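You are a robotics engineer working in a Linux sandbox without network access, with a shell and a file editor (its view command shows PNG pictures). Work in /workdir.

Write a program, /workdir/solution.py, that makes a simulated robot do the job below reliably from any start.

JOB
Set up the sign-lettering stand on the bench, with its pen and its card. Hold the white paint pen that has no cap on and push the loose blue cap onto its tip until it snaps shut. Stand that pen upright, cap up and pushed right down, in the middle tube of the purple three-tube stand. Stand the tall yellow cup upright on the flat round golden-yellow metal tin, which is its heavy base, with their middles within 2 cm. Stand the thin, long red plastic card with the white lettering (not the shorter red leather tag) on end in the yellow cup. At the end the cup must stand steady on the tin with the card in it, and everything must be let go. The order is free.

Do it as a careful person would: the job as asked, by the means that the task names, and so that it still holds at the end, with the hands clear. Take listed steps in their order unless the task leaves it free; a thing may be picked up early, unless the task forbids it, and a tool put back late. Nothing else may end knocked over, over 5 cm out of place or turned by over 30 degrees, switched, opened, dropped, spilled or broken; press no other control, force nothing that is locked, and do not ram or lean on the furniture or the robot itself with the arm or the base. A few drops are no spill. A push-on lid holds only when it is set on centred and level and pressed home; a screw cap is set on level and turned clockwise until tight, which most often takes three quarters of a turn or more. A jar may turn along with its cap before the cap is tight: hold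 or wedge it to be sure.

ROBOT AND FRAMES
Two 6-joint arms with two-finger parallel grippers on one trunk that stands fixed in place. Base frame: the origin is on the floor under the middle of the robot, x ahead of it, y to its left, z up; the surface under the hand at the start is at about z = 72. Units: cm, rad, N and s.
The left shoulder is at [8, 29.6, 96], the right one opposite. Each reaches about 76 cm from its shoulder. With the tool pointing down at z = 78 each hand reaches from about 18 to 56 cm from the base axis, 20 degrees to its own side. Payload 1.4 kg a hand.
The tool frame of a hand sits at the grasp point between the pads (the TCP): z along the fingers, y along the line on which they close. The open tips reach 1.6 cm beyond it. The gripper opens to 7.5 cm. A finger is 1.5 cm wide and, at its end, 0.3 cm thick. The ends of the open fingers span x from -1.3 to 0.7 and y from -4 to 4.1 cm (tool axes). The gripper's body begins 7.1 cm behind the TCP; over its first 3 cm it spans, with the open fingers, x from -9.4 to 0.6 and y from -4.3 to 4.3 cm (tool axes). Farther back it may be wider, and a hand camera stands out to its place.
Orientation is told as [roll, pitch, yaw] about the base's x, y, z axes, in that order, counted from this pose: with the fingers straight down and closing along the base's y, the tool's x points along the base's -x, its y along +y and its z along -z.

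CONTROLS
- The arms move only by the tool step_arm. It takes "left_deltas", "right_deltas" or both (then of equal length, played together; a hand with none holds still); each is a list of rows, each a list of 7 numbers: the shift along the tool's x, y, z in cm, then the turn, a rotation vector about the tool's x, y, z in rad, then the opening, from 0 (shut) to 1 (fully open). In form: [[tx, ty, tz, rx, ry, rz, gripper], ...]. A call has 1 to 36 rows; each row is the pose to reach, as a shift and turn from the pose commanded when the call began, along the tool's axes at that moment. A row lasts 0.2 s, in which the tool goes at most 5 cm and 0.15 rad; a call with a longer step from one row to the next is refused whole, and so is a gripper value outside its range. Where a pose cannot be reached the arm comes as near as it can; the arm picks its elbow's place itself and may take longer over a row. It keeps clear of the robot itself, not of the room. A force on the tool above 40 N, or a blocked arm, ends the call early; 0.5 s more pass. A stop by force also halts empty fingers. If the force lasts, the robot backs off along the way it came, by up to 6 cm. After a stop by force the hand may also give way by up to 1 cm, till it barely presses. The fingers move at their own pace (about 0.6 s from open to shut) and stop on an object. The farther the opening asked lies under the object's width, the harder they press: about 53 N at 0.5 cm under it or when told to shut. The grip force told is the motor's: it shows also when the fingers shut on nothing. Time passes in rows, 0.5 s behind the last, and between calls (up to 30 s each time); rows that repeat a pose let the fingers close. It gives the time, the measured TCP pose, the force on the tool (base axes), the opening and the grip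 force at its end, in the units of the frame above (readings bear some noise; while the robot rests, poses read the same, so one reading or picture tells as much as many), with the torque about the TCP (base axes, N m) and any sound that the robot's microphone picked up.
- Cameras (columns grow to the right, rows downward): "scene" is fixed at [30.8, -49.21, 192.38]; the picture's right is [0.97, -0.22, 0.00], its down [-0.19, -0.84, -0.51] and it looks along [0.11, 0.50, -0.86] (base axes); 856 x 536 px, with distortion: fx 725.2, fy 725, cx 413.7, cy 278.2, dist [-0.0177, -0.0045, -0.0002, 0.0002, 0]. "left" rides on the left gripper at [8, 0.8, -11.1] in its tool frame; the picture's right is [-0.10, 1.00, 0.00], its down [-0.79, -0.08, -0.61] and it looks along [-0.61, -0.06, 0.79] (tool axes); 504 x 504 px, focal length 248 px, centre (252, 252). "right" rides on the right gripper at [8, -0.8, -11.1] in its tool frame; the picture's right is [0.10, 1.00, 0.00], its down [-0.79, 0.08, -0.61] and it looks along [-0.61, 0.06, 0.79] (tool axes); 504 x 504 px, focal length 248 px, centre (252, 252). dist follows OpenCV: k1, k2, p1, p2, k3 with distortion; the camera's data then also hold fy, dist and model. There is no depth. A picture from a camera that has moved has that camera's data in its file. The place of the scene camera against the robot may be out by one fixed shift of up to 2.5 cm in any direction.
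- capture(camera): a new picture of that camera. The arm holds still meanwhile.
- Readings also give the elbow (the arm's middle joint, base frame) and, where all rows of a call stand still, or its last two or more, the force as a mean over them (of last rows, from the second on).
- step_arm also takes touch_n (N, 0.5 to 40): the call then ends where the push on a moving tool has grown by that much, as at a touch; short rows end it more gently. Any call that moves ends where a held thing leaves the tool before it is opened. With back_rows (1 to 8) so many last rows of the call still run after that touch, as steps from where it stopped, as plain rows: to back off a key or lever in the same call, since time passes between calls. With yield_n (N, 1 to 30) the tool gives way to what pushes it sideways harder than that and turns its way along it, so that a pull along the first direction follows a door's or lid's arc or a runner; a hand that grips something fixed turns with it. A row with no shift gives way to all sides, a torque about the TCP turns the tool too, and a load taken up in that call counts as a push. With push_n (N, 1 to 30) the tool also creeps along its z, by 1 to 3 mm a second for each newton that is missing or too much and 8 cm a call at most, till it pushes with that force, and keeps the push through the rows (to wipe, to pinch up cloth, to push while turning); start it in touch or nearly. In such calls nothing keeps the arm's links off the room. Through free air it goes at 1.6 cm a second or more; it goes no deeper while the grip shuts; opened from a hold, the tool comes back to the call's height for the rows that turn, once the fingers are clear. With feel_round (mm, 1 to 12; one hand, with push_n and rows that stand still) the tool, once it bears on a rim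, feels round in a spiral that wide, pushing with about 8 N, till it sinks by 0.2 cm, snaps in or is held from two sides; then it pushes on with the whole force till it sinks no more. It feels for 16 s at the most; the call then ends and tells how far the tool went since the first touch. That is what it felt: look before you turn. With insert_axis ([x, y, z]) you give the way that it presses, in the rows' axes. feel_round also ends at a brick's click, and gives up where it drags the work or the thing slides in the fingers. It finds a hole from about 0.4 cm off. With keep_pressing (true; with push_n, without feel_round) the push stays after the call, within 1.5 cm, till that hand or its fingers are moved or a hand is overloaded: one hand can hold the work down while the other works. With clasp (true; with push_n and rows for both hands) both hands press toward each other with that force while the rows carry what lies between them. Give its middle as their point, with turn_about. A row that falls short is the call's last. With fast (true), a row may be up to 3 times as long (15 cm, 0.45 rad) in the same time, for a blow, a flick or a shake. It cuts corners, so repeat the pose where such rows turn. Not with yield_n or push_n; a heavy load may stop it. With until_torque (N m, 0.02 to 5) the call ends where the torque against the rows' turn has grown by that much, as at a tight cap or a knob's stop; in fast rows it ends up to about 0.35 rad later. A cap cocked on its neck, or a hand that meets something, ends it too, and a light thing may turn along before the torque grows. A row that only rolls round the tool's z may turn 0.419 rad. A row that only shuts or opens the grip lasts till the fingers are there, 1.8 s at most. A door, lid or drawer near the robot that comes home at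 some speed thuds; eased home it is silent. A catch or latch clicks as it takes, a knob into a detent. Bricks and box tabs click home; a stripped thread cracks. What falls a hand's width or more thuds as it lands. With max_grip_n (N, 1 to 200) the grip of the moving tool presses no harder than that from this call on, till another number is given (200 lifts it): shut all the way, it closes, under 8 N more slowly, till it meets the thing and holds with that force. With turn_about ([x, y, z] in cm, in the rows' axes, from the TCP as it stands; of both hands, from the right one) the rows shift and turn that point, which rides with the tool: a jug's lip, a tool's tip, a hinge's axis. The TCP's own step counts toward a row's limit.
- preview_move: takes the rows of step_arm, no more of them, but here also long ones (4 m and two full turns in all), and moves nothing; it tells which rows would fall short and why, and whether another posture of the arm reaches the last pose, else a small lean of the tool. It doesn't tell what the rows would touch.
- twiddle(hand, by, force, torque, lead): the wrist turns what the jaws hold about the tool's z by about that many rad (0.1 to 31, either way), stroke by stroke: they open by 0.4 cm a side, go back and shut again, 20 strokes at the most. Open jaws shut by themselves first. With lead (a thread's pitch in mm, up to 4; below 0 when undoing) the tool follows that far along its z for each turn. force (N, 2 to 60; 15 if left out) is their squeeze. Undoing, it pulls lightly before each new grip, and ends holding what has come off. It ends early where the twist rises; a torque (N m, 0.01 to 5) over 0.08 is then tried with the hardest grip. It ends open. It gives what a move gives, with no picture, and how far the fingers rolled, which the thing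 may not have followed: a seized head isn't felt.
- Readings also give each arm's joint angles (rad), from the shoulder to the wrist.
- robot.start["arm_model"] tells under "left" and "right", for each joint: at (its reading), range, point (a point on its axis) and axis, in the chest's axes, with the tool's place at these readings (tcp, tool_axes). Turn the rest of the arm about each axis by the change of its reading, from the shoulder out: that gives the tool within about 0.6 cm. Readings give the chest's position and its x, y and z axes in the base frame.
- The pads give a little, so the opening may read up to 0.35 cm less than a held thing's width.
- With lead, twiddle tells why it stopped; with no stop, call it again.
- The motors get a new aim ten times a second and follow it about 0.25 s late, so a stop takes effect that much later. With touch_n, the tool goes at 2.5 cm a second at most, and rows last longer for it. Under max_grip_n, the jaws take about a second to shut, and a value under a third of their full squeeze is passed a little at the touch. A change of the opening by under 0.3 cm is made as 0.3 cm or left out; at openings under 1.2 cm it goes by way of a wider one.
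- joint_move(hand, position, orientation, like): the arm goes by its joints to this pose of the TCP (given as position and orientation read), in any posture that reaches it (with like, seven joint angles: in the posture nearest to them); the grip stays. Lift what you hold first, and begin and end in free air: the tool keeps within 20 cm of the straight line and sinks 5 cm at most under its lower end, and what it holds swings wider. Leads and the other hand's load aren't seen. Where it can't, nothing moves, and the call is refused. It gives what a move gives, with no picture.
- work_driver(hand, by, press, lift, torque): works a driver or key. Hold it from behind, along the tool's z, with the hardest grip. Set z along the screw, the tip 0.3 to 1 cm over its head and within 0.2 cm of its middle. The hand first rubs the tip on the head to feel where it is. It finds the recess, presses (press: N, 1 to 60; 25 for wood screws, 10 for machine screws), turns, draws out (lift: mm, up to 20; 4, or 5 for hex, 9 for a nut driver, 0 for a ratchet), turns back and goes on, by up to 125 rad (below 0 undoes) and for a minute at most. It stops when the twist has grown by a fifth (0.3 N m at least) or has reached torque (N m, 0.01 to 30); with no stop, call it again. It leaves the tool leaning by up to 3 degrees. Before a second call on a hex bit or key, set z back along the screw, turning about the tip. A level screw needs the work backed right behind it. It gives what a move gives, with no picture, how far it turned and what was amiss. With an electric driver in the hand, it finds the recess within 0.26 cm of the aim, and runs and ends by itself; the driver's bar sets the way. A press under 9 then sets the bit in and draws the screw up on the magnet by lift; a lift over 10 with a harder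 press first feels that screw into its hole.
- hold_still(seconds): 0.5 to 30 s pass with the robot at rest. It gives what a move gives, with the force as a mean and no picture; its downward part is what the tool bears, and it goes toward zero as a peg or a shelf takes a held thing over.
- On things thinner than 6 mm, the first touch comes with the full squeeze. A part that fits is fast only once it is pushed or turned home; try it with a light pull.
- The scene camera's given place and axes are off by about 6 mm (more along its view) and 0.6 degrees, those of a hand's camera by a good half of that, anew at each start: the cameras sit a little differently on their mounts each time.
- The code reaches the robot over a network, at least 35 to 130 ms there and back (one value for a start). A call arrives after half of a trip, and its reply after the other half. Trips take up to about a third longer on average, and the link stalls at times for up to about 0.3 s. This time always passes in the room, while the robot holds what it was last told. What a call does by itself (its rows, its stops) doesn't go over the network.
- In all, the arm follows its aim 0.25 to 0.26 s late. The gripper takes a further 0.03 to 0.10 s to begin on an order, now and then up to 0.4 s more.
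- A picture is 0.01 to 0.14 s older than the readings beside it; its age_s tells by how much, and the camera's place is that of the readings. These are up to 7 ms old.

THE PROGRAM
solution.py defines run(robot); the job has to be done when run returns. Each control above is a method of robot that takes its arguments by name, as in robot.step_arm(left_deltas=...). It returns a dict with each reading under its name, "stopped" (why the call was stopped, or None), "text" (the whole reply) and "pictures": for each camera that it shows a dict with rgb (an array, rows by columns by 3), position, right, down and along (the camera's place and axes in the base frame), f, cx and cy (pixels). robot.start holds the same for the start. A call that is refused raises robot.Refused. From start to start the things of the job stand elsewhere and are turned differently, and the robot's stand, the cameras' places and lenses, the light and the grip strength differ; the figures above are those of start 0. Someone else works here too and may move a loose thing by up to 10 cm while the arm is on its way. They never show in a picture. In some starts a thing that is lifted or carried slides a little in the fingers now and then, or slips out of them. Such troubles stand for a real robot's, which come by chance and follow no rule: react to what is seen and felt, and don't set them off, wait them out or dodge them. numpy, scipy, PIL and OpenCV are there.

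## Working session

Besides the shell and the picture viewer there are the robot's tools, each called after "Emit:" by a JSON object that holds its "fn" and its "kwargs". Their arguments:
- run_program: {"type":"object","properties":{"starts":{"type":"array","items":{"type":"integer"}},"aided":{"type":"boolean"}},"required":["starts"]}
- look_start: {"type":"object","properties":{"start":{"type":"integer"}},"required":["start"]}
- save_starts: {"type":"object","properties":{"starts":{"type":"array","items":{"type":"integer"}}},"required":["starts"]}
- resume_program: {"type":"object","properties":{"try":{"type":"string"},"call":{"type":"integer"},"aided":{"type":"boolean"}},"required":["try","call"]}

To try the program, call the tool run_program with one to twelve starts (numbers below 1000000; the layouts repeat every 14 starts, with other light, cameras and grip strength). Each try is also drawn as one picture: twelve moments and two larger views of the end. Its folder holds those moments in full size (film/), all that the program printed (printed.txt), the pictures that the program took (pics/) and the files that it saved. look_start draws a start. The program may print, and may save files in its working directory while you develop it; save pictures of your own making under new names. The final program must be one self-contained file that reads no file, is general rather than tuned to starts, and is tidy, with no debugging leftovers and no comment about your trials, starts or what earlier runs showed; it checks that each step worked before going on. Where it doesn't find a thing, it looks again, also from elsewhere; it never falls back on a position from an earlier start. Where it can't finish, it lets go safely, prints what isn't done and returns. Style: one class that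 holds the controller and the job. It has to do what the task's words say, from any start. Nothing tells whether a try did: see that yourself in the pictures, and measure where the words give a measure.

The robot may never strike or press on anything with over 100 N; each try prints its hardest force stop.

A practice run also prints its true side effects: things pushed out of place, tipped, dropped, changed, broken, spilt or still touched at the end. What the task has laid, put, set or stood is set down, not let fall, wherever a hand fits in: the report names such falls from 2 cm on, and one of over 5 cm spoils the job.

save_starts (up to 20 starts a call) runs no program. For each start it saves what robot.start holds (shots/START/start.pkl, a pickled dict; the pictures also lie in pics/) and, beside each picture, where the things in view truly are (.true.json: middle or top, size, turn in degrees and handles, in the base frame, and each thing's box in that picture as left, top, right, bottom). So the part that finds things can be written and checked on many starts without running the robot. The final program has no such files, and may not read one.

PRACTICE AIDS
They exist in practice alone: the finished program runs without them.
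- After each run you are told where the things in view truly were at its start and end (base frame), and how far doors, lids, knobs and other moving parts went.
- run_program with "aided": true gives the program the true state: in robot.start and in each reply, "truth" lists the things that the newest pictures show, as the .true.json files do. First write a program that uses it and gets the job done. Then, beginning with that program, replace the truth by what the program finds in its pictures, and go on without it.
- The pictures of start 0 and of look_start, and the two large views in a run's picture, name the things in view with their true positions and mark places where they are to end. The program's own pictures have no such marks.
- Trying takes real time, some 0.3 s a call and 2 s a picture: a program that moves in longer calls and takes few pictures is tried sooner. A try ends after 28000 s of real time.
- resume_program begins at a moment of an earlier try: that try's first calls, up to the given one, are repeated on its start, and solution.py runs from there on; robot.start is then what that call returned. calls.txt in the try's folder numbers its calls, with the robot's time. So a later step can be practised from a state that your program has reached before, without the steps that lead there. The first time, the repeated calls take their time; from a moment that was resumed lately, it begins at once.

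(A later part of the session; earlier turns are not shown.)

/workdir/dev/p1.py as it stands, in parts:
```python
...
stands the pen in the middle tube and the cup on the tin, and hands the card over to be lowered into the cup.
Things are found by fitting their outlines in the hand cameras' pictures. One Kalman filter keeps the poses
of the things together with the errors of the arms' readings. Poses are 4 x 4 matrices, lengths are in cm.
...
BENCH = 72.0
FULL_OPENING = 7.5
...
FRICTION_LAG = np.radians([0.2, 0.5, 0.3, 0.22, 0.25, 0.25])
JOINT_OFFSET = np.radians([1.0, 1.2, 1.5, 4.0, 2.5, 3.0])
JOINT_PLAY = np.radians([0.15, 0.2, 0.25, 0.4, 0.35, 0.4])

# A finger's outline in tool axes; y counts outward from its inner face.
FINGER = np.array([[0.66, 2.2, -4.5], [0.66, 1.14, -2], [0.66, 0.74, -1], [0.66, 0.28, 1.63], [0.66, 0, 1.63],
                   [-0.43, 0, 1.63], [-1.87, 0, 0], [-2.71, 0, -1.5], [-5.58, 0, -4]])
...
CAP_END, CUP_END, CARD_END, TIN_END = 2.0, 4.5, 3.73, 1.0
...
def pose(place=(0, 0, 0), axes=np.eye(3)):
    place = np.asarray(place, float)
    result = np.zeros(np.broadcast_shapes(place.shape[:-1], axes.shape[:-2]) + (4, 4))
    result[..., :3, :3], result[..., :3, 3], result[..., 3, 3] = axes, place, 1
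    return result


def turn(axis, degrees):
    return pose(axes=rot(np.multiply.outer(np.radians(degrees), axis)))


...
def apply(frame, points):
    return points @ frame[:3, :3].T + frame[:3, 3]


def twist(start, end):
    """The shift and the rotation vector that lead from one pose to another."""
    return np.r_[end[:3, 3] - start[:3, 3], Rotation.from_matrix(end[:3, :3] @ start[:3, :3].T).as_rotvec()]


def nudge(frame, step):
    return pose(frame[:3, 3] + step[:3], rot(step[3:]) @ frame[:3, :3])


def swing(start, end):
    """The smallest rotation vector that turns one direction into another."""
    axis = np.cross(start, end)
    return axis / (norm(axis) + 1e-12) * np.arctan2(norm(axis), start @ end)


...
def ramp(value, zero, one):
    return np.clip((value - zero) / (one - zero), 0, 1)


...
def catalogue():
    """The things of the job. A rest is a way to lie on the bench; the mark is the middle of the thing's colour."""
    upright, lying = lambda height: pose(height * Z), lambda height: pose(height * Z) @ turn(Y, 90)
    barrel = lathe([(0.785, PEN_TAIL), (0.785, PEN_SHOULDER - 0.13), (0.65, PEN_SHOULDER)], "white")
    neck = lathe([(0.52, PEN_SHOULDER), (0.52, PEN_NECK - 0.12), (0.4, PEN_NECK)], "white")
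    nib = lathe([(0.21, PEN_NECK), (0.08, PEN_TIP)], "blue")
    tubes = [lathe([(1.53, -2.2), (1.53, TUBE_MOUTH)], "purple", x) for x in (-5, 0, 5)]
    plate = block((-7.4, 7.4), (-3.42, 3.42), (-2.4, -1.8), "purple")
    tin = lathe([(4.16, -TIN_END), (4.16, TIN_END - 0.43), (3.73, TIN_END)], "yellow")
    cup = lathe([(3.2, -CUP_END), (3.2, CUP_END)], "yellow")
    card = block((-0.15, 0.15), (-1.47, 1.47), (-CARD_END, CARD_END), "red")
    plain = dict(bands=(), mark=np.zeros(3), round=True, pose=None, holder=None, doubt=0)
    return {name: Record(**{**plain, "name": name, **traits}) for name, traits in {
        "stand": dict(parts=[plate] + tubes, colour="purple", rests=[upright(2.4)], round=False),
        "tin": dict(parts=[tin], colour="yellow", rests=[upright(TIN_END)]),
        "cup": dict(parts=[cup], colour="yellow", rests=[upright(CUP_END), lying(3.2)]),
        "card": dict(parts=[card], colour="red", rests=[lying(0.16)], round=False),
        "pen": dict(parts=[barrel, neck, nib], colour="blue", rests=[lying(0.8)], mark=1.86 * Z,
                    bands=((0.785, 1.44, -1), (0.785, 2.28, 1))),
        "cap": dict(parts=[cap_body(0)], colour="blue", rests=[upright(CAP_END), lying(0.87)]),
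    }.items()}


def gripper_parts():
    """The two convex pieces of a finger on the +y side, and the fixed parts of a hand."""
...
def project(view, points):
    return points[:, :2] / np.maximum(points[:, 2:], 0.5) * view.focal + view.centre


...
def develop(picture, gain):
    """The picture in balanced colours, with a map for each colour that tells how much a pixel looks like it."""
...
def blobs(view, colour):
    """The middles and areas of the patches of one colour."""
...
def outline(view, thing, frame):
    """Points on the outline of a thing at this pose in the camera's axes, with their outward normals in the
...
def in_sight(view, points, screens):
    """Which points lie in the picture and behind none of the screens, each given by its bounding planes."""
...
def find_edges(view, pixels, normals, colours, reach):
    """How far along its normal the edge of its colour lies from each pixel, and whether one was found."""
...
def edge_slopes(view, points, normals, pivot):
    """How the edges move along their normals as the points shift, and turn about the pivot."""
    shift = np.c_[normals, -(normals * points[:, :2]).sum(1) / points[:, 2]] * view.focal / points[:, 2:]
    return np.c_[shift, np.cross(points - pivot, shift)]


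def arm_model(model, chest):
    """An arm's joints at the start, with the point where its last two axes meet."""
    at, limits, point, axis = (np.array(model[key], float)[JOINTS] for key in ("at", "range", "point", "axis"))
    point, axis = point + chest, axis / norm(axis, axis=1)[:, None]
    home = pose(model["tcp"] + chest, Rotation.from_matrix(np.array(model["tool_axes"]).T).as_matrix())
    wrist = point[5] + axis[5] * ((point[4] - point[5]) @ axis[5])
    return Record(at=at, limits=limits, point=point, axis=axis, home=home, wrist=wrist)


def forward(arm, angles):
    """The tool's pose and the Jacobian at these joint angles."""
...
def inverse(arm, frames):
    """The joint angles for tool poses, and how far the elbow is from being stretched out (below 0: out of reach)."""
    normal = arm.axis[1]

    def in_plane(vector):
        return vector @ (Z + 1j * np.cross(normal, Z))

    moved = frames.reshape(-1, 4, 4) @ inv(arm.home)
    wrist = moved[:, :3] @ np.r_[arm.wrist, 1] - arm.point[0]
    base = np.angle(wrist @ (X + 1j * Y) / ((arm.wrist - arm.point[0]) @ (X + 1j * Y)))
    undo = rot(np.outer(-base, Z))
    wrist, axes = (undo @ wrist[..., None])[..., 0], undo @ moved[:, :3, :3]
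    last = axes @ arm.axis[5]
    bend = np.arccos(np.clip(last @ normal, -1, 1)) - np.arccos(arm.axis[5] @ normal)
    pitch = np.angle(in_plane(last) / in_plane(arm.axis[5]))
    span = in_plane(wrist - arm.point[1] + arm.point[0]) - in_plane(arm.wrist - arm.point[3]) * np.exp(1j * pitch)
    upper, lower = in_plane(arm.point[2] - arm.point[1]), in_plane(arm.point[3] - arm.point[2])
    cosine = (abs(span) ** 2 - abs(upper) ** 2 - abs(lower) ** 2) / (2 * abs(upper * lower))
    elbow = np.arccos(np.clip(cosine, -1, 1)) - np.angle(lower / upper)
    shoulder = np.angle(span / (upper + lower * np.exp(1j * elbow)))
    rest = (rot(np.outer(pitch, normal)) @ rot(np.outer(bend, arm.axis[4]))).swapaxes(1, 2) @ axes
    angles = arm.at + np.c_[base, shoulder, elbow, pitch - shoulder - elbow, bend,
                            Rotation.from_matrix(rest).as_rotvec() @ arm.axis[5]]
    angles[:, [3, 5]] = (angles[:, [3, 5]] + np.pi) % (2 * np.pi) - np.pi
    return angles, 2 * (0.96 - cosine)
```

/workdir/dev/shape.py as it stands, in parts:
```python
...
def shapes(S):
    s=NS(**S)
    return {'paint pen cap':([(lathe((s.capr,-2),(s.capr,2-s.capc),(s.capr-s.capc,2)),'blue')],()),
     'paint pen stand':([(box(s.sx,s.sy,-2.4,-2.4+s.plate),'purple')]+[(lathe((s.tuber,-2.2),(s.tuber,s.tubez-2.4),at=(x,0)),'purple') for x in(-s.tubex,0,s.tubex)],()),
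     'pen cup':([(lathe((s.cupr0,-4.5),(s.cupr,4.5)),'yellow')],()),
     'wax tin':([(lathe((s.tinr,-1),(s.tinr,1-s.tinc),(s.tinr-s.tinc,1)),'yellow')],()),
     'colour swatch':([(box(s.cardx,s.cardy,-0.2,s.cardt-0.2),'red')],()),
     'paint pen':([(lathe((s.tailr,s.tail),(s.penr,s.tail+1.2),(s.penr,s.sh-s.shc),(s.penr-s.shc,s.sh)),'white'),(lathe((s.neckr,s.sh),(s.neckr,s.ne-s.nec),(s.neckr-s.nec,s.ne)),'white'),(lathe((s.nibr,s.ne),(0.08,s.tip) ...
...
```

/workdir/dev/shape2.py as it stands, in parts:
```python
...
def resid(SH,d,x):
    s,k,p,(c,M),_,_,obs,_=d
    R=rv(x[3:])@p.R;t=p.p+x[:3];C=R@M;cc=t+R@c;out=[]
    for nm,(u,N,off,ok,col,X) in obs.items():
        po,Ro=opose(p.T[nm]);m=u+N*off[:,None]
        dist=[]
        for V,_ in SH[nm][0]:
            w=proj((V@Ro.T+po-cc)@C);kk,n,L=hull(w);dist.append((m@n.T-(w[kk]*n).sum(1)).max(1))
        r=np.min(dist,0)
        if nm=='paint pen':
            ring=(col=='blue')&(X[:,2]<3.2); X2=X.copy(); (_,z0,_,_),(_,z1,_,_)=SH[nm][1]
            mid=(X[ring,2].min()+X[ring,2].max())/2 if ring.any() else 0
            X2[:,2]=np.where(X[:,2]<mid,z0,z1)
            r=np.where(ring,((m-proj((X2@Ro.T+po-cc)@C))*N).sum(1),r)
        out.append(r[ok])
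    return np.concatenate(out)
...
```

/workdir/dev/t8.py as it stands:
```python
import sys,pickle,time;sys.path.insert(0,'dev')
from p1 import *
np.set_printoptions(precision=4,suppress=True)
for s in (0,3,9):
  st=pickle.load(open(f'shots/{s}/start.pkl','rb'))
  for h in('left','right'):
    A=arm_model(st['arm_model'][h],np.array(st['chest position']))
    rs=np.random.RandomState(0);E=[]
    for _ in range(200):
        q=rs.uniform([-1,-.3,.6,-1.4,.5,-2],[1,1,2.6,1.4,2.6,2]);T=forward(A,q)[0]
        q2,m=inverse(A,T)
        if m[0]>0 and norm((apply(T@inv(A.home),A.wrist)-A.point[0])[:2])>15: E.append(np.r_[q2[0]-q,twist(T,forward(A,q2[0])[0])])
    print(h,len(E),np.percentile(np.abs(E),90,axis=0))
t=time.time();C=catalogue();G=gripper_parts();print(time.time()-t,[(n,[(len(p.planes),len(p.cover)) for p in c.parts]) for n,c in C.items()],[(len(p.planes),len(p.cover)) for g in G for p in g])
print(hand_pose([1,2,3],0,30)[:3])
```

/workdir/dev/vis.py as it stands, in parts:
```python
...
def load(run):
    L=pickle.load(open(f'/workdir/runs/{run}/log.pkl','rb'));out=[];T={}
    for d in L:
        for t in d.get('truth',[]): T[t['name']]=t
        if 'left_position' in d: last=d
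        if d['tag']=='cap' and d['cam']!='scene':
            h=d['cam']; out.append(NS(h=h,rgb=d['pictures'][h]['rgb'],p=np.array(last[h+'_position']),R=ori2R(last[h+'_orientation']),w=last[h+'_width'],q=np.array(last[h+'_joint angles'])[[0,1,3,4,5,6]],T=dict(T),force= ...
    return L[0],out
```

```bash
cd /workdir; python3 - <<'E'
s=open('dev/p1.py').read()
s=s.replace("angles = arm.at + np.c_[base, shoulder,","angles = arm.at + np.c_[base * arm.axis[0, 2], shoulder,")
open('dev/p1.py','w').write(s)
E
python3 dev/t8.py | head -4
cat > dev/p2.py <<'E'

class SignStand:
    """The controller of both arms and the job. A step that goes wrong raises RuntimeError and is begun again."""

    def __init__(self, robot):
        self.robot = robot
        self.finger, self.fixed = gripper_parts()
        self.things = list(catalogue().values())
        self.stand, self.tin, self.cup, self.card, self.pen, self.cap = self.things
        self.cov = np.zeros((66, 66))
        for index, thing in enumerate(self.things):
            thing.span = slice(30 + 6 * index, 36 + 6 * index)
        self.hands = self.left, self.right = self.make_hand("left", 1, 0), self.make_hand("right", -1, 15)
        self.heard = ""

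    # ---------------------------------------------------------------- the arms' state

    def make_hand(self, name, side, first):
        """A hand's error is made of six joint offsets, the six joints' play and a shift."""
        start = self.robot.start
        picture, reading = start["pictures"][name], self.reading(name, start)
        arm = arm_model(start["arm_model"][name], np.array(start["chest position"]))
        angles = inverse(arm, reading)[0][0]
        body = picture["rgb"][440:500, 215:290].mean((0, 1))
        hand = Record(name=name, side=side, arm=arm, angles=angles, aim=angles, error=np.zeros(15), load=None,
                      span=slice(first, first + 15), width=start[f"{name}_width"], opening=FULL_OPENING,
                      gain=(np.array([0.97, 1, 1.05]) * body[1] / body).astype(np.float32),
                      nominal_mount=inv(reading) @ self.camera_pose(picture))
        hand.mount = self.calibrate(hand, develop(picture, hand.gain))
        spread = np.diag(np.r_[JOINT_OFFSET, JOINT_PLAY, [0.6] * 3])
        spread[12:, :6] = -forward(arm, angles)[1][:3] * JOINT_OFFSET
        self.cov[hand.span, hand.span] = spread @ spread.T
        return hand

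    @staticmethod
    def reading(name, reply):
        axes = Rotation.from_euler("xyz", reply[f"{name}_orientation"]).as_matrix()
        return pose(reply[f"{name}_position"], axes) @ turn(Y, 180)

    @staticmethod
    def camera_pose(picture):
        axes = np.c_[picture["right"], picture["down"], picture["along"]]
        return pose(picture["position"], Rotation.from_matrix(axes).as_matrix())

    @staticmethod
    def calibrate(hand, view):
        """Finds where the camera really sits from the outline of the open fingers."""
        share = (np.arange(6) + 0.5)[:, None, None] / 6
        prior = np.diag(np.repeat([0.35, 0.005], 3) ** -2.0)
        frame = nominal = inv(hand.nominal_mount)
        for reach in (14, 10, 6, 4, 3, 2):
            weight, pull = prior.copy(), -prior @ twist(nominal, frame)
            for side in (1, -1):
                corners = apply(frame, (FINGER + Y * hand.width / 2) * [1, side, 1])
                points = (corners[:-1] * share + corners[1:] * (1 - share)).reshape(-1, 3)
                sides = np.tile(np.diff(project(view, corners), axis=0), (6, 1))
                normals = sides[:, ::-1] * [-side, side] / norm(sides, axis=1)[:, None]
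                pixels = project(view, points)
                offsets, found = find_edges(view, pixels, normals, np.full(len(points), "dark"), reach)
                trust = (found & (pixels[:, 1] < 292)) * np.minimum(norm(sides, axis=1) / 9, 4) / (1 + (4 * offsets / reach) ** 2)
                slopes = edge_slopes(view, points, normals, frame[:3, 3])
                weight += slopes.T @ (slopes * trust[:, None])
                pull += slopes.T @ (trust * offsets)
            frame = nudge(frame, np.linalg.solve(weight, pull))
        return inv(frame)

    def follow(self, hand, reading):
        """Takes a new reading in. What was known of the joints' play fades as they move."""
        angles = inverse(hand.arm, reading)[0][0]
        moved = np.abs(angles - hand.angles).sum()
        kept = np.exp(-moved / 0.6) * (0.9 if moved > 0.012 else 1)
        offsets = np.arange(6) + hand.span.start
        play = offsets + 6
        hand.angles = angles
        hand.error[6:12] *= kept
        self.cov[play] *= kept
        self.cov[:, play] *= kept
        self.cov[play, play] += JOINT_PLAY ** 2 * (1 - kept ** 2)
        self.cov[offsets, offsets] += 0.002 ** 2 * moved

    @staticmethod
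    def kinematics(hand, angles):
        frame, jacobian = forward(hand.arm, angles + hand.error[:6] + hand.error[6:12])
        return pose(hand.error[12:]) @ frame, jacobian

    def tool(self, hand):
        """Where the tool truly is."""
        return self.kinematics(hand, hand.angles)[0]

    @staticmethod
    def solve(hand, frames):
        """The joint readings that bring the tool to these true poses, and their margin to the arm's limits."""
        angles, stretch = inverse(hand.arm, pose(-hand.error[12:]) @ frames)
        angles -= hand.error[:6] + hand.error[6:12]
        margins = np.c_[angles - hand.arm.limits[:, 0], hand.arm.limits[:, 1] - angles, np.sin(angles[:, 4]) - 0.2]
        return angles, np.minimum(margins.min(1) - 0.02, stretch)

    def other(self, hand):
        return self.right if hand is self.left else self.left

    def where(self, thing):
        return thing.pose if thing.holder is None else self.tool(thing.holder) @ thing.pose

    def hand_bodies(self, hand, tool, width):
        """The four pieces of the fingers and then the fixed parts, each with its pose."""
        fingers = [tool @ np.diag([1, side, 1, 1]) @ pose(Y * width / 2) for side in (1, -1)]
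        return list(product(fingers, self.finger)) + [(tool, part) for part in self.fixed]

    def bodies(self, skip):
        """The convex bodies of all hands and known things but these."""
        skip = [id(item) for item in skip]
        found = [(self.where(thing), part) for thing in self.things for part in thing.parts
                 if thing.pose is not None and id(thing) not in skip]
        for hand in self.hands:
            if id(hand) not in skip:
                found += self.hand_bodies(hand, self.tool(hand), hand.width)
        return found

    # ---------------------------------------------------------------- seeing

    def settle_at(self, thing, frame, holder, freedom):
        """Gives a thing a new pose, in the holder's axes if it has one, and says how far it may stray from it."""
        thing.pose, thing.holder, thing.freedom, thing.doubt = frame, holder, np.array(freedom, float), 0
        self.loosen(thing)

    def loosen(self, thing):
        self.cov[thing.span] = self.cov[:, thing.span] = 0
        self.cov[thing.span, thing.span] = np.diag(thing.freedom ** 2)

    def relate(self, hand, thing):
        """The thing's pose in this hand's camera, and how that depends on the filter's state."""
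        world, slopes = self.where(thing), np.zeros((6, len(self.cov)))
        slopes[:, thing.span] = np.kron(np.eye(2), world[:3, :3] @ thing.pose[:3, :3].T)
        for mover, sign in ((thing.holder, 1), (hand, -1)):
            if mover is not None:
                tool, jacobian = self.kinematics(mover, mover.angles)
                carry = np.eye(6)
                carry[:3, 3:] = np.cross(world[:3, 3] - tool[:3, 3], np.eye(3))
                slopes[:, mover.span] += sign * carry @ np.c_[jacobian, jacobian, np.eye(6, 3)]
        camera = inv(self.tool(hand) @ hand.mount)
        return camera @ world, np.kron(np.eye(2), camera[:3, :3]) @ slopes

    def fit(self, view, thing, guess, reaches):
        """Fits a thing's outline to the picture, beginning at a guess of its pose."""
        start, slopes = self.relate(view.hand, Record(**{**vars(thing), **vars(guess)}))
        free = slopes[:, thing.span] * guess.freedom
        prior = inv(slopes @ self.cov @ slopes.T + free @ free.T + 1e-5 * np.eye(6))
        match, frame = Record(guess=guess, quality=0, share=0), start
        for reach in reaches:
            points, normals, colours = outline(view, thing, frame)
            shown = in_sight(view, points, view.screens)
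            if shown.sum() < 14 or norm(frame[:3, 3]) > 55:
                return Record(guess=guess, quality=0, share=0)
            points, normals, colours = points[shown], normals[shown], colours[shown]
            offsets, found = find_edges(view, project(view, points), normals, colours, reach)
            rows = edge_slopes(view, points, normals, frame[:3, 3])
            if thing.round:
                rows[:, 3:] -= np.outer(rows[:, 3:] @ frame[:3, 2], frame[:3, 2])
            trust = found / (1 + (3 * offsets / reach) ** 2) / (0.12 + found.sum() / 200)
            match.frame, match.share, match.rows, match.offsets, match.trust = frame, shown.mean(), rows, offsets, trust
            match.points, match.colours, match.normals = points, colours, normals
            match.good = found & (np.abs(offsets) < max(1.3, reach - 1))
            step = np.linalg.solve(prior + rows.T @ (rows * trust[:, None]),
                                   rows.T @ (trust * offsets) - prior @ twist(start, frame))
            frame = nudge(frame, step)
        along = match.normals @ np.linalg.eigh(match.normals.T @ match.normals)[1]
        side = 2 * np.abs(along).argmax(1) + (along.sum(1) > 0)
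        groups = [side == index for index in range(4)] + [match.colours == colour for colour in set(match.colours)]
        weakest = min((match.good[group].sum() + 2) / (group.sum() + 2) for group in groups)
        match.quality = 0.7 * match.good.mean() + 0.3 * weakest
        return match

    def guesses(self, view, thing):
        """Poses worth trying for a thing that isn't where it was thought to be."""
        if thing.holder is not None:
            return [Record(pose=turn(Y, angle) @ thing.pose @ pose(slide * Z), freedom=thing.freedom)
                    for angle in (-40, -25, -12, 0, 12, 25, 40) for slide in (-1.5, -0.7, 0, 0.7, 1.5)]
        camera, found = self.tool(view.hand) @ view.hand.mount, []
        for rest, (middle, area) in product(thing.rests, blobs(view, thing.colour)):
            ray = camera[:3, :3] @ np.r_[(middle - view.centre) / view.focal, 1]
            depth = (BENCH + rest[2, 3] - camera[2, 3]) / min(ray[2], -0.05)
            place = camera[:3, 3] + depth * ray
            if depth * norm(ray) > 48 or not thing.patch[0] < area * (depth / view.focal) ** 2 / norm(ray) < thing.patch[1]:
                continue
            if thing.pose is not None and norm((place - thing.pose[:3, 3])[:2]) > 16 + 8 * thing.doubt:
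                continue
            yaws = [0] if thing.round and rest[2, 2] > 0.9 else np.arange(0, 360 if thing.mark.any() else 180, 10)
            for frame in turn(Z, yaws) @ rest:
                frame[:3, 3] = place - frame[:3, :3] @ thing.mark
                found.append(Record(pose=frame, freedom=np.array(ON_BENCH)))
        return found

    def sight(self, view, thing, search):
        """Looks for one thing in a picture and tells whether it was seen."""
        camera = self.tool(view.hand) @ view.hand.mount
        fingers = self.hand_bodies(view.hand, self.tool(view.hand), view.hand.width)[:4]
        view.screens = [part.planes @ inv(frame) @ camera - [0, 0, 0, margin]
                        for bodies, margin in ((fingers, 0.15), (self.bodies([thing, view.hand]), 0.3))
                        for frame, part in bodies]
        if thing.pose is not None:
            for reaches in ((4, 3, 2, 2), (18, 12, 8, 5, 3, 2, 2)):
                match = self.fit(view, thing, Record(pose=thing.pose, freedom=thing.freedom), reaches)
                if match.quality > 0.72 and match.share > (0.15 if thing.holder else 0.3) and self.fuse(view, thing, match):
                    return True
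        if not search:
            return False
        rough = sorted((self.fit(view, thing, guess, (5,)) for guess in self.guesses(view, thing)), key=lambda m: -m.quality)
        fine = [self.fit(view, thing, match.guess, (8, 6, 4, 3, 2, 2)) for match in rough[:5] if match.quality > 0.25]
        for match in sorted(fine, key=lambda m: -m.quality * min(m.share, 0.8)):
            if match.quality > 0.75 and match.share > (0.15 if thing.holder else 0.55):
                before = thing.pose, thing.holder, thing.freedom
                self.settle_at(thing, match.guess.pose, thing.holder, match.guess.freedom)
                if self.fuse(view, thing, match):
                    return True
                self.settle_at(thing, *before)
        return False

    def fuse(self, view, thing, match):
        """Takes a fitted pose into the filter. One that is far from what was known means that the thing has moved."""
        system = np.c_[np.ones(len(match.rows)), match.rows, match.offsets] * np.sqrt(match.trust)[:, None]
        system = np.linalg.qr(np.vstack([system, np.eye(1, 8) / 0.3]), mode="r")[1:7]  # edges may all lie a bit out or in
        root, measured = system[:, 1:7], system[:, 7]
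        floor = root @ np.c_[np.diag(np.repeat([0.02, 0.004], 3)), np.r_[0.008 * match.frame[:3, 3], 0, 0, 0]]
        noise = np.eye(6) + floor @ floor.T

        def compare():
            frame, slopes = self.relate(view.hand, thing)
            gap = twist(match.frame, frame)
            if thing.round:
                gap[3:] = swing(match.frame[:3, 2], frame[:3, 2])
            return measured - root @ gap, root @ slopes

        surprise, slopes = compare()
        own = slopes[:, thing.span] * thing.freedom
        expected = slopes @ self.cov @ slopes.T + noise
        match.misfit = surprise @ np.linalg.solve(expected, surprise)
        if surprise @ np.linalg.solve(expected + own @ own.T, surprise) > 50:
            return False
        if match.misfit > 25:
            self.loosen(thing)
        total = np.zeros(len(self.cov))
        for _ in range(3):
            surprise, slopes = compare()
            gain = np.linalg.solve(slopes @ self.cov @ slopes.T + noise, slopes @ self.cov).T
            step = gain @ (surprise + slopes @ total) - total
            total += step
            for hand in self.hands:
                hand.error += step[hand.span]
            for each in self.things:
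                if each.pose is not None:
                    each.pose = nudge(each.pose, step[each.span])
        self.cov -= gain @ slopes @ self.cov
        self.cov = (self.cov + self.cov.T) / 2
        thing.doubt = 0
        return True

    def look(self, hand, *wanted):
        """Takes a picture, updates what it shows and tells whether all the wanted things were seen."""
        picture = self.robot.capture(camera=hand.name)["pictures"][hand.name]
        self.follow(hand, self.camera_pose(picture) @ inv(hand.nominal_mount))
        return self.study(hand, picture, wanted)

    def study(self, hand, picture, wanted):
        view = develop(picture, hand.gain)
        view.hand, complete = hand, True
        for thing in self.things:
            sought = any(thing is each for each in wanted)
            complete &= self.sight(view, thing, sought or thing.pose is None) or not sought
        return complete

    # ---------------------------------------------------------------- moving

    def drive(self, paths, **options):
        """Plays rows of joint angles, given as (hand, rows) with rows of equal length."""
        for first in range(0, len(paths[0][1]), 24):
            for hand, path in paths:
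                origin = inv(forward(hand.arm, hand.aim)[0])
                steps = [twist(np.eye(4), origin @ forward(hand.arm, row)[0]) for row in path[first:first + 24]]
                options[f"{hand.name}_deltas"] = [[*map(float, step), hand.opening / FULL_OPENING] for step in steps]
            reply = self.robot.step_arm(**options)
            for hand, path in paths:
                hand.aim = path[first:first + 24][-1]
            self.note(reply)
            if reply["stopped"]:
                for hand, _ in paths:
                    hand.aim = hand.angles
                raise RuntimeError(f"the arm was stopped: {reply['stopped']}")

    def note(self, reply):
        self.heard += reply["text"].lower()
        for hand in self.hands:
            hand.width = reply[f"{hand.name}_width"]
            self.follow(hand, self.reading(hand.name, reply))

    def path(self, hand, route, pace):
        """Rows of joint angles through these poses, straight where the arm allows it; None if one is out of reach."""
        rows, start = [hand.angles], self.tool(hand)
        for end in route:
            gap = twist(start, end)
            count = 1 + int(1.5 * max(norm(gap[:3]) / pace, norm(gap[3:]) / 0.1))
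            share = np.linspace(0, 1, count + 1)[1:]
            angles, margin = self.solve(hand, np.array([nudge(start, gap * s * s * (3 - 2 * s)) for s in share]))
            if margin[-1] < -0.015:
                return None
            if margin.min() < -0.015 or np.abs(np.diff(np.vstack([rows[-1], angles]), axis=0)).max() > 0.25:
                change = angles[-1] - rows[-1]
                share = np.linspace(0, 1, 2 + int(1.5 * np.abs(change) @ np.maximum(np.array([60, 55, 50, 25, 22, 5]) / pace, 10)))[1:]
                angles = rows[-1] + np.outer(share * share * (3 - 2 * share), change)
            rows += list(angles)
            start = end
        return np.array(rows[1:])

    def play(self, hand, rows):
        """Plays a path with as much lead as the joints' friction takes away."""
        previous, lead, aims = hand.angles, np.clip(hand.aim - hand.angles, -FRICTION_LAG, FRICTION_LAG), []
        extra = hand.aim - hand.angles - lead
        count = int(np.abs(extra).sum() / 0.04)
        aims += [hand.aim - extra * (index + 1) / (count + 1) for index in range(count)]
        for row in rows:
            lead = np.clip(lead + 4 * (row - previous), -FRICTION_LAG, FRICTION_LAG)
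            aims.append(row + lead)
            previous = row
        self.drive([(hand, aims + aims[-1:])])

    def move(self, hand, goal, pace=1.5, within=None):
        """Goes straight to a pose, and if asked to corrects what friction leaves over."""
        rows = self.path(hand, [goal], pace)
        if rows is None:
            raise RuntimeError("a pose is out of reach")
        self.play(hand, rows)
        if within:
            self.trim(hand, rows[-1], within)

    def trim(self, hand, angles, within):
        point = np.zeros(3) if hand.load is None else hand.load.pose[:3, 3]
        for _ in range(6):
            if norm(apply(self.kinematics(hand, angles)[0], point) - apply(self.tool(hand), point)) < within:
                return
            error, lead = angles - hand.angles, hand.aim - hand.angles
            needed = np.sign(error) * np.clip(lead * np.sign(error), 0.7 * FRICTION_LAG, 3 * FRICTION_LAG)
            self.drive([(hand, [np.where(np.abs(error) > 0.0015, angles + needed, hand.aim)] * 2)])

    def clearance(self, hand, frames, width, obstacles):
        """For each pose, the least distance of the hand and its load from the obstacles, and of its body from the bench."""
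        own = [apply(frame, part.cover) for frame, part in self.hand_bodies(hand, np.eye(4), width)]
        load = [apply(hand.load.pose, part.cover) for part in hand.load.parts] if hand.load else []
        points = np.array([apply(frame, np.vstack(own + load)) for frame in frames])
        room = np.full(points.shape[:2], 5.0)
        body = slice(sum(map(len, own[:4])), sum(map(len, own)))
        room[:, body] = np.minimum(points[:, body, 2] - BENCH, 5)
        for frame, part in obstacles:
            corners = apply(frame, part.corners)
            near = ((points > corners.min(0) - 3) & (points < corners.max(0) + 3)).all(2)
            if near.any():
                planes = part.planes @ inv(frame)
                room[near] = np.minimum(room[near], (points[near] @ planes[:, :3].T + planes[:, 3]).max(1))
        return room.min(1)

    def travel(self, hand, goal):
        """Goes to a pose by the lowest way that keeps clear of the things and the other hand."""
        start, obstacles = self.tool(hand), self.bodies([hand, hand.load])
        gap, width = twist(start, goal), max(hand.width, hand.opening)
        needed = min(1.8, self.clearance(hand, [start, goal], width, obstacles).min() - 0.2)
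        least = 0 if hand.load or norm(gap[:2]) < 6 else max(0, BENCH + 11 - min(start[2, 3], goal[2, 3]))
        best, pace = None, 1.6 if hand.load else 3
        for lift, pull in sorted(product((0, 2, 5, 9, 14), (0, 4, 8, 12, 16)), key=lambda way: 2 * way[0] + way[1]):
            floor = min(start[2, 3], goal[2, 3]) + least + lift
            route = [start] + [pose(-pull * X) @ nudge(start, gap * share) for share in (0.2, 0.8) if pull] + [goal]
            route = [pose(max(0, floor - frame[2, 3]) * Z) @ frame for frame in route] + [goal]
            rows = self.path(hand, [frame for frame, before in zip(route, [start] + route) if norm(frame - before) > 0.01] or [goal], pace)
            if rows is not None:
                room = self.clearance(hand, [self.kinematics(hand, row)[0] for row in rows], width, obstacles).min()
                if best is None or room > best[0]:
                    best = room, rows
                if room >= needed:
                    break
        if best is None or best[0] < min(needed, 0.2):
            raise RuntimeError("there is no clear way")
        self.play(hand, best[1])

    def choose(self, options, cost, skip=(), width=None):
        """The index of the best of several ways to do something. Each (hand, poses) must be in reach and clear."""
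        obstacles = self.bodies([*skip, *self.hands, *(hand.load for hand in self.hands)])
        for hand, frames in options:
            angles, margin = self.solve(hand, frames)
            twisted = 0.3 * (angles[:, 5] ** 2 + (angles[:, 4] - np.pi / 2) ** 2)
            cost = cost + np.where(margin > 0.01, 5 * ramp(margin, 0.3, 0) ** 2 + twisted, np.inf) / len(options)
        best, lowest = None, np.inf
        for index in np.argsort(cost)[:400]:
            if cost[index] >= lowest:
                break
            room = min(self.clearance(hand, [frames[index]], width or hand.width, obstacles)[0] for hand, frames in options)
            total = cost[index] + 10 * ramp(room, 3, 0) ** 2
            if room > 0.3 and total < lowest:
                best, lowest = index, total
        return best

    def grip(self, hand, opening, squeeze=None):
        hand.opening = float(np.clip(opening, 0, FULL_OPENING))
        self.drive([(hand, [hand.aim] * 3)], **({"max_grip_n": squeeze} if squeeze else {}))

    def relax(self, *hands):
        """Takes away whatever the hands press with."""
        count = 2 + int(max(np.abs(hand.aim - hand.angles).sum() for hand in hands) / 0.05)
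        self.drive([(hand, np.linspace(hand.aim, hand.angles, count + 1)[1:]) for hand in hands])
E
python3 - <<'E'
s=open('/workdir/dev/p1.py').read()
s=s.replace('''JOINT_PLAY = np.radians([0.15, 0.2, 0.25, 0.4, 0.35, 0.4])
''','''JOINT_PLAY = np.radians([0.15, 0.2, 0.25, 0.4, 0.35, 0.4])
ON_BENCH = (5, 5, 0.04, 0.003, 0.003, 0.6)  # how far a thing may stray: shifts in cm, turns in rad
IN_HAND = (0.5, 0.1, 0.5, 0.04, 0.15, 0.04)
''')
s=s.replace('pose=None, holder=None, doubt=0)','pose=None, holder=None, freedom=np.zeros(6), doubt=0)')
s=s.replace('rests=[upright(2.4)], round=False)','rests=[upright(2.4)], patch=(25, 200), round=False)')
s=s.replace('rests=[upright(TIN_END)])','rests=[upright(TIN_END)], patch=(15, 180))')
s=s.replace('rests=[upright(CUP_END), lying(3.2)])','rests=[upright(CUP_END), lying(3.2)], patch=(15, 180))')
s=s.replace('rests=[lying(0.16)], round=False)','rests=[lying(0.16)], patch=(3, 32), round=False)')
s=s.replace('rests=[lying(0.8)], mark=1.86 * Z,','rests=[lying(0.8)], patch=(0.35, 2.6), mark=1.86 * Z,')
s=s.replace('rests=[upright(CAP_END), lying(0.87)])','rests=[upright(CAP_END), lying(0.87)], patch=(1.5, 12))')
s=s.replace('''A rest is a way to lie on the bench; the mark is the middle of the thing's colour."""''','''A rest is a way to lie on the bench. Mark and patch are the middle of the thing's
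    colour and the range of its area as seen, in square cm."""''')
open('/workdir/dev/p1.py','w').write(s)
E
cat > dev/hook.py <<'E'
"dev subclass: logging and overlays"
import sys,os,pickle,time,copy
import numpy as np, cv2
np.set_printoptions(precision=2,suppress=True,linewidth=170)
NAMES={'stand':'paint pen stand','tin':'wax tin','cup':'pen cup','card':'colour swatch','pen':'paint pen','cap':'paint pen cap'}
def load():
    import types
    m=types.ModuleType('main'); src=''.join(open(f'/workdir/dev/{f}.py').read() for f in('p1','p2','p3') if os.path.exists(f'/workdir/dev/{f}.py'))
    open(f'/tmp/main_{os.getpid()}.py','w').write(src)
    exec(compile(src,f'/tmp/main_{os.getpid()}.py','exec'),m.__dict__); return m
M=load()
class Spy:
    def __init__(s,r): s.r=r; s.start=r.start; s.Refused=getattr(r,'Refused',Exception); s.n=0; s.truth={t['name']:t for t in r.start.get('truth',[])}; s.last=r.start; s.fresh=dict(s.truth)
    def __getattr__(s,k):
        def f(**kw):
            rep=getattr(s.r,k)(**kw); s.n+=1
            if 'truth' in rep: s.fresh={t['name']:t for t in rep['truth']}; s.truth.update(s.fresh)
            if 'left_position' in rep: s.last=rep
            return rep
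        return f
class Dev(M.SignStand):
    out='.'
    def __init__(s,robot):
        s.f=open(os.path.join(s.out,'log.txt'),'w'); s.k=0
        super().__init__(Spy(robot))
    def log(s,*a): print(f'[{s.robot.n}]',*a,file=s.f,flush=True)
    def fit(s,view,thing,guess,reaches):
        m=super().fit(view,thing,guess,reaches)
        if len(reaches)>1 and m.quality>s.best.get(thing.name,(None,0))[1]: s.best[thing.name]=(m,m.quality)
        return m
    def fuse(s,view,thing,match):
        ok=super().fuse(view,thing,match); s.fused[thing.name]=(match,ok); s.view=view; return ok
    def study(s,hand,picture,wanted):
        s.best={};s.fused={}; t0=time.time()
        state=dict(things=s.things,hands=s.hands,cov=s.cov,hand=hand.name,picture=picture,wanted=[w.name for w in wanted],truth=s.robot.fresh)
        s.k=s.robot.n if s.robot.n else s.k-1
        if s.out=='.':
            os.makedirs('st',exist_ok=True); pickle.dump(state,open(f'st/{s.k}.pkl','wb'))
        r=super().study(hand,picture,wanted)
        o=cv2.resize(picture['rgb'][:335,:,::-1],None,fx=2,fy=2,interpolation=cv2.INTER_CUBIC); V=M.Record(focal=picture['f'],centre=np.array([picture['cx'],picture['cy']])); txt=[]
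        for th in s.things:
            m,ok=s.fused.get(th.name,(s.best.get(th.name,(None,))[0],False))
            if m is None: continue
            for a,g in zip(M.project(V,m.points),m.good): cv2.circle(o,tuple(np.round((a+.5)*2-.5).astype(int)),1,((0,255,0) if ok else (0,255,255)) if g else (0,0,255),-1)
            t=s.robot.fresh.get(NAMES[th.name]); e=''
            if ok and t and 'centre' in t: e=str((s.where(th)[:3,3]-t['centre']).round(2)).replace('  ',' ')
            txt.append(f"{th.name}{'' if ok else '?'} q{m.quality:.2f} s{m.share:.1f} m{getattr(m,'misfit',-1):.0f}{e}")
        cv2.putText(o,f'{s.k} {hand.name}',(5,25),0,0.9,(255,0,255),2)
        os.makedirs(os.path.join(s.out,'ov'),exist_ok=True); cv2.imwrite(os.path.join(s.out,f'ov/{s.k:03d}.jpg'),o)
        s.log('look',hand.name[0],[w.name for w in wanted],r,'%.1fs'%(time.time()-t0),' | '.join(txt))
        s.img=o
        return r
    def note(s,reply):
        super().note(reply)
        extra=[l for l in reply['text'].split('\n') if not l.startswith(('left_','right_','t:','chest','left joints','right joints','truth'))]
        if extra or reply['stopped']: s.log('  reply',reply['stopped'],extra)
def traced(name):
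    def f(s,*a,**k):
        d=lambda x:getattr(x,'name',None) or (str(x[:3,3].round(1)) if isinstance(x,np.ndarray) and x.shape==(4,4) else (str(x) if isinstance(x,(int,float,str)) else '.'))
        try: r=getattr(M.SignStand,name)(s,*a,**k)
        except RuntimeError as e:
            s.log('FAIL',name,*map(d,a),e); raise
        x=''
        if name in('move','travel'):
            g=M.twist(a[1],s.tool(a[0])); x=f"err {g[:3]} {np.degrees(g[3:]).round(1)} F{s.robot.last[a[0].name+'_wrist_force']}"
        if name=='grip': x=f"w {a[0].width} f {s.robot.last[a[0].name+'_finger_force']}"
        s.log(name,*map(d,a),x); return r
    return f
for n in 'move travel grip take put release meet hand_over find cap_pen stand_pen stand_cup stand_card'.split():
    if hasattr(M.SignStand,n): setattr(Dev,n,traced(n))
E
cat > dev/t9.py <<'E'
import sys;sys.path.insert(0,'dev')
from hook import *
import json
Dev.out='/tmp/o';os.makedirs(Dev.out,exist_ok=True)
for s in map(int,sys.argv[1:]):
    L=pickle.load(open(f'runs/003_start{s}/log.pkl','rb'))
    d=Dev(M.Record(start=L[0])); d.f=sys.stdout
    for h in d.hands: print(h.name,M.twist(h.nominal_mount,h.mount))
    for h in d.hands: d.study(h,L[0]['pictures'][h.name],())
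    for k,r in enumerate(L[1:]):
        d.robot.n=k+1
        if r['tag']=='move': d.note(r)
        elif r['tag']=='cap':
            d.robot.fresh={t['name']:t for t in r['truth']}
            h=d.left if r['cam']=='left' else d.right
            d.follow(h,d.camera_pose(r['pictures'][h.name])@M.inv(h.nominal_mount))
            d.study(h,r['pictures'][h.name],[d.pen] if s==0 and k<12 else ())
    for h in d.hands: print(np.degrees(h.error[:6]),h.error[12:])
E
python3 dev/t9.py 9 | cut -c1-260
```

```text
left 189 [0.0001 0.0001 0.0001 0.0001 0.0001 0.0001 0.002  0.003  0.0013 0.
 0.     0.    ]
right 189 [0.0001 0.0001 0.0002 0.0002 0.     0.0001 0.0024 0.0023 0.0027 0.
 0.     0.    ]
left [ 0.5   0.29 -0.04  0.   -0.    0.  ]
right [ 0.12  0.21  0.16 -0.01 -0.    0.  ]
[0] look l [] True 0.1s card q1.00 s1.0 m3[ 0.43 -0.88 -0.04]
[0] look r [] True 0.0s 
[2] look r [] True 0.3s tin q0.97 s1.0 m1[1.32 0.5 0.01] | pen q0.83 s0.8 m9[ 1.41 0.38 -0.01] | cap q1.00 s1.0 m0[0.94 0.08 0. ]
[4] look r [] True 0.1s tin? q1.00 s0.2 m-1 | pen q0.84 s0.9 m15[ 1.5  0.86 -0.02] | cap q1.00 s1.0 m16[0.99 0.23 0. ]
[6] look r [] True 0.1s pen? q0.48 s0.4 m-1 | cap q1.00 s1.0 m6[1.02 0.29 0.01]
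[8] look r [] True 0.2s stand? q0.98 s0.4 m-1 | tin q1.00 s1.0 m6[1.09 0.88 0.01] | cup? q0.25 s0.8 m-1 | pen? q0.65 s1.0 m-1 | cap q1.00 s1.0 m1[0.74 0.29 0.01]
[10] look r [] True 0.2s stand q1.00 s0.9 m2 | tin q0.95 s1.0 m11[-0.02 0.57 -0.01] | pen q0.88 s1.0 m6[ 0.27 0.5 -0.01]
[12] look r [] True 0.1s stand? q1.00 s0.3 m-1 | tin q1.00 s1.0 m1[-0.08 0.56 -0. ] | pen q0.83 s1.0 m0[ 0.23 0.49 -0.02]
[14] look r [] True 0.1s stand q1.00 s0.5 m2[-0.46 0.71 0.01] | tin q1.00 s1.0 m2[-0.1  0.54 -0. ] | pen q0.86 s1.0 m2[ 0.18 0.48 -0.02]
[16] look r [] True 0.1s stand q1.00 s0.3 m3[-0.46 0.69 0.01] | tin q0.98 s0.8 m5[-0.17 0.52 0. ] | pen q0.90 s1.0 m1[ 0.08 0.47 -0.02]
[18] look r [] True 0.1s stand q1.00 s1.0 m0[-0.5  0.65 0.01] | tin q0.96 s1.0 m1[-0.2  0.5  0.01] | cup q0.96 s0.8 m0[-1.25 0.47 -0. ] | card? q0.07 s0.3 m-1 | pen q0.82 s0.4 m3[ 0.05 0.47 -0.02]
[20] look r [] True 0.1s stand q1.00 s0.7 m1[-0.28 0.56 0. ] | tin q0.93 s0.9 m1[-0.09 0.41 0.01] | pen q0.76 s1.0 m2[ 0.08 0.37 -0.01] | cap q1.00 s1.0 m9[ 0.26 0.22 -0.01]
[22] look r [] True 0.1s tin q1.00 s1.0 m1[-0.14 0.48 0.01] | pen q0.78 s1.0 m7[ 0.03 0.45 -0. ] | cap q1.00 s1.0 m0[ 0.24 0.27 -0.01]
[24] look l [] True 0.1s stand q1.00 s0.7 m2[-0.08 0.24 0.01] | tin q0.94 s1.0 m4[0.08 0.09 0.01] | cup q0.92 s0.8 m9[-0.52 0.28 -0.01] | card q1.00 s1.0 m1[-0.41 0.26 -0.04] | pen q0.77 s0.9 m5[0.22 0.04 0. ]
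[26] look l [] True 0.1s stand q1.00 s1.0 m2[-0.01 0.15 0. ] | tin q0.94 s1.0 m2[ 0.1 -0.01 0.01] | cup q0.97 s0.7 m5[-0.38 0.24 -0.02] | card? q1.00 s0.1 m-1 | pen? q0.64 s1.0 m-1
[28] look l [] True 0.1s stand q1.00 s0.7 m2[-0.03 0.12 0.01] | tin q0.96 s1.0 m2[ 0.07 -0.02 0.01] | pen q0.73 s0.5 m7[ 0.18 -0.07 0.01]
[30] look l [] True 0.1s stand q0.99 s0.9 m5[-0.02 0.11 0.02] | tin q0.97 s0.9 m1[ 0.09 -0.01 0.01] | pen? q0.55 s0.9 m-1 | cap q1.00 s1.0 m0
[32] look l [] True 0.1s stand? q0.35 s1.0 m-1 | tin q0.94 s1.0 m12[ 0.15 -0.07 0.01] | pen? q0.62 s0.9 m-1 | cap q1.00 s0.6 m3
[34] look l [] True 0.1s stand q0.99 s0.7 m4[-0.  0.06 0.02] | tin q0.98 s1.0 m3[ 0.1 -0.06 0.01] | pen? q0.72 s0.9 m-1 | cap q1.00 s1.0 m2
[36] look l [] True 0.1s stand q0.99 s0.7 m4[0.03 0.06 0.02] | tin? q1.00 s0.3 m-1 | cup q0.87 s0.9 m7[-0.27 0.21 -0.04] | card q1.00 s1.0 m2[-0.22 0.17 -0.03]
[38] look l [] True 0.1s cup q1.00 s0.3 m1[-0.23 0.21 -0.04] | card q1.00 s1.0 m3[-0.18 0.17 -0.03]
[40] look l [] True 0.1s stand q1.00 s0.6 m3[0.08 0.05 0.02] | tin q0.96 s0.7 m1[ 0.18 -0.07 0.02] | cup q0.95 s0.9 m3[-0.21 0.22 -0.04] | card q1.00 s1.0 m2[-0.17 0.16 -0.03]
[42] look l [] True 0.1s stand? q1.00 s0.3 m-1 | cup q0.99 s1.0 m1[-0.19 0.22 -0.04] | card? q0.97 s0.3 m-1
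[44] look l [] True 0.1s stand? q1.00 s0.1 m-1 | cup q0.98 s1.0 m2[-0.15 0.2 -0.04] | card q1.00 s0.3 m1[-0.11 0.14 -0.03]
[46] look l [] True 0.1s stand q1.00 s0.5 m1[0.13 0.03 0.02] | tin q0.86 s1.0 m4[ 0.23 -0.09 0.01] | cup q0.88 s0.8 m6[-0.14 0.19 -0.04] | card q1.00 s1.0 m1[-0.1  0.14 -0.03] | pen q0.72 s1.0 m1[ 0.33 -0.14 0.01]
[49] look l [] True 0.1s stand q1.00 s0.4 m4[0.14 0.02 0.03] | tin q0.94 s1.0 m1[ 0.23 -0.09 0.02] | pen? q0.60 s1.0 m-1 | cap q1.00 s1.0 m1[ 0.41 -0.27 -0.03]
[51] look l [] True 0.1s stand q1.00 s0.4 m2[0.14 0.01 0.03] | tin q0.94 s1.0 m1[ 0.24 -0.09 0.02] | pen? q0.67 s1.0 m-1 | cap q1.00 s1.0 m1[ 0.41 -0.27 -0.03]
[53] look l [] True 0.1s stand q1.00 s0.4 m2[0.14 0.01 0.03] | tin q0.94 s1.0 m0[ 0.24 -0.1  0.02] | pen? q0.58 s1.0 m-1 | cap q1.00 s1.0 m1[ 0.41 -0.26 -0.04]
[55] look l [] True 0.1s stand q1.00 s0.4 m2[0.14 0.01 0.03] | tin q0.98 s1.0 m0[ 0.24 -0.1  0.02] | pen? q0.61 s1.0 m-1 | cap q1.00 s1.0 m1[ 0.41 -0.26 -0.04]
[57] look l [] True 0.1s stand q0.99 s0.3 m1[0.14 0.  0.03] | tin q0.97 s1.0 m0[ 0.24 -0.1  0.02] | pen? q0.59 s1.0 m-1 | cap q1.00 s1.0 m1[ 0.41 -0.26 -0.04]
[-0.11  0.78  0.15  6.59  2.23 -1.25] [ 2.62 -0.8   0.05]
[ 0.17 -0.09 -0.35 -0.18  0.7  -1.42] [-0.01 -0.09  0.01]
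```

```bash
cd /workdir; cat > dev/crop.py <<'E'
import sys;sys.path.insert(0,'dev')
from hook import *
Dev.out='/tmp/o';os.makedirs(Dev.out,exist_ok=True)
def zoom(rgb,m,z=4,size=110,pic=None):
    V=M.Record(focal=248.1,centre=np.array([252,252.])); u=M.project(V,m.points); c=(u.min(0)+u.max(0))/2
    half=max(size/2,np.ptp(u,axis=0).max()/2+8); z=220/half
    A=np.array([[z,0,220-z*c[0]],[0,z,220-z*c[1]]])
    o=cv2.warpAffine(np.ascontiguousarray(rgb[...,::-1]),A,(440,440),flags=cv2.INTER_CUBIC)
    for a,g in zip(u,m.good): cv2.circle(o,tuple(np.round(A@np.r_[a,1]).astype(int)),1,(0,200,0) if g else (0,0,255),-1)
    return o
def sheet(ims,cols,out='view/a.png'):
    ims=list(ims)
    while len(ims)%cols: ims.append(ims[0]*0)
    cv2.imwrite(out,np.vstack([np.hstack(ims[i:i+cols]) for i in range(0,len(ims),cols)]))
if __name__=='__main__':
  ims=[]
  for s,ks in((9,(4,6,8,10,14,26,30,49)),):
    L=pickle.load(open(f'runs/003_start{s}/log.pkl','rb'))
    d=Dev(M.Record(start=L[0]))
    for h in d.hands: d.study(h,L[0]['pictures'][h.name],())
    for k,r in enumerate(L[1:]):
        d.robot.n=k+1
        if r['tag']=='move': d.note(r)
        elif r['tag']=='cap':
            h=d.left if r['cam']=='left' else d.right
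            d.study(h,r['pictures'][h.name],[])
            if k+1 in ks: ims.append(zoom(r['pictures'][h.name]['rgb'],d.best['pen'][0]))
  sheet(ims,4)
E
python3 dev/crop.py
```

```text
(no output)
```

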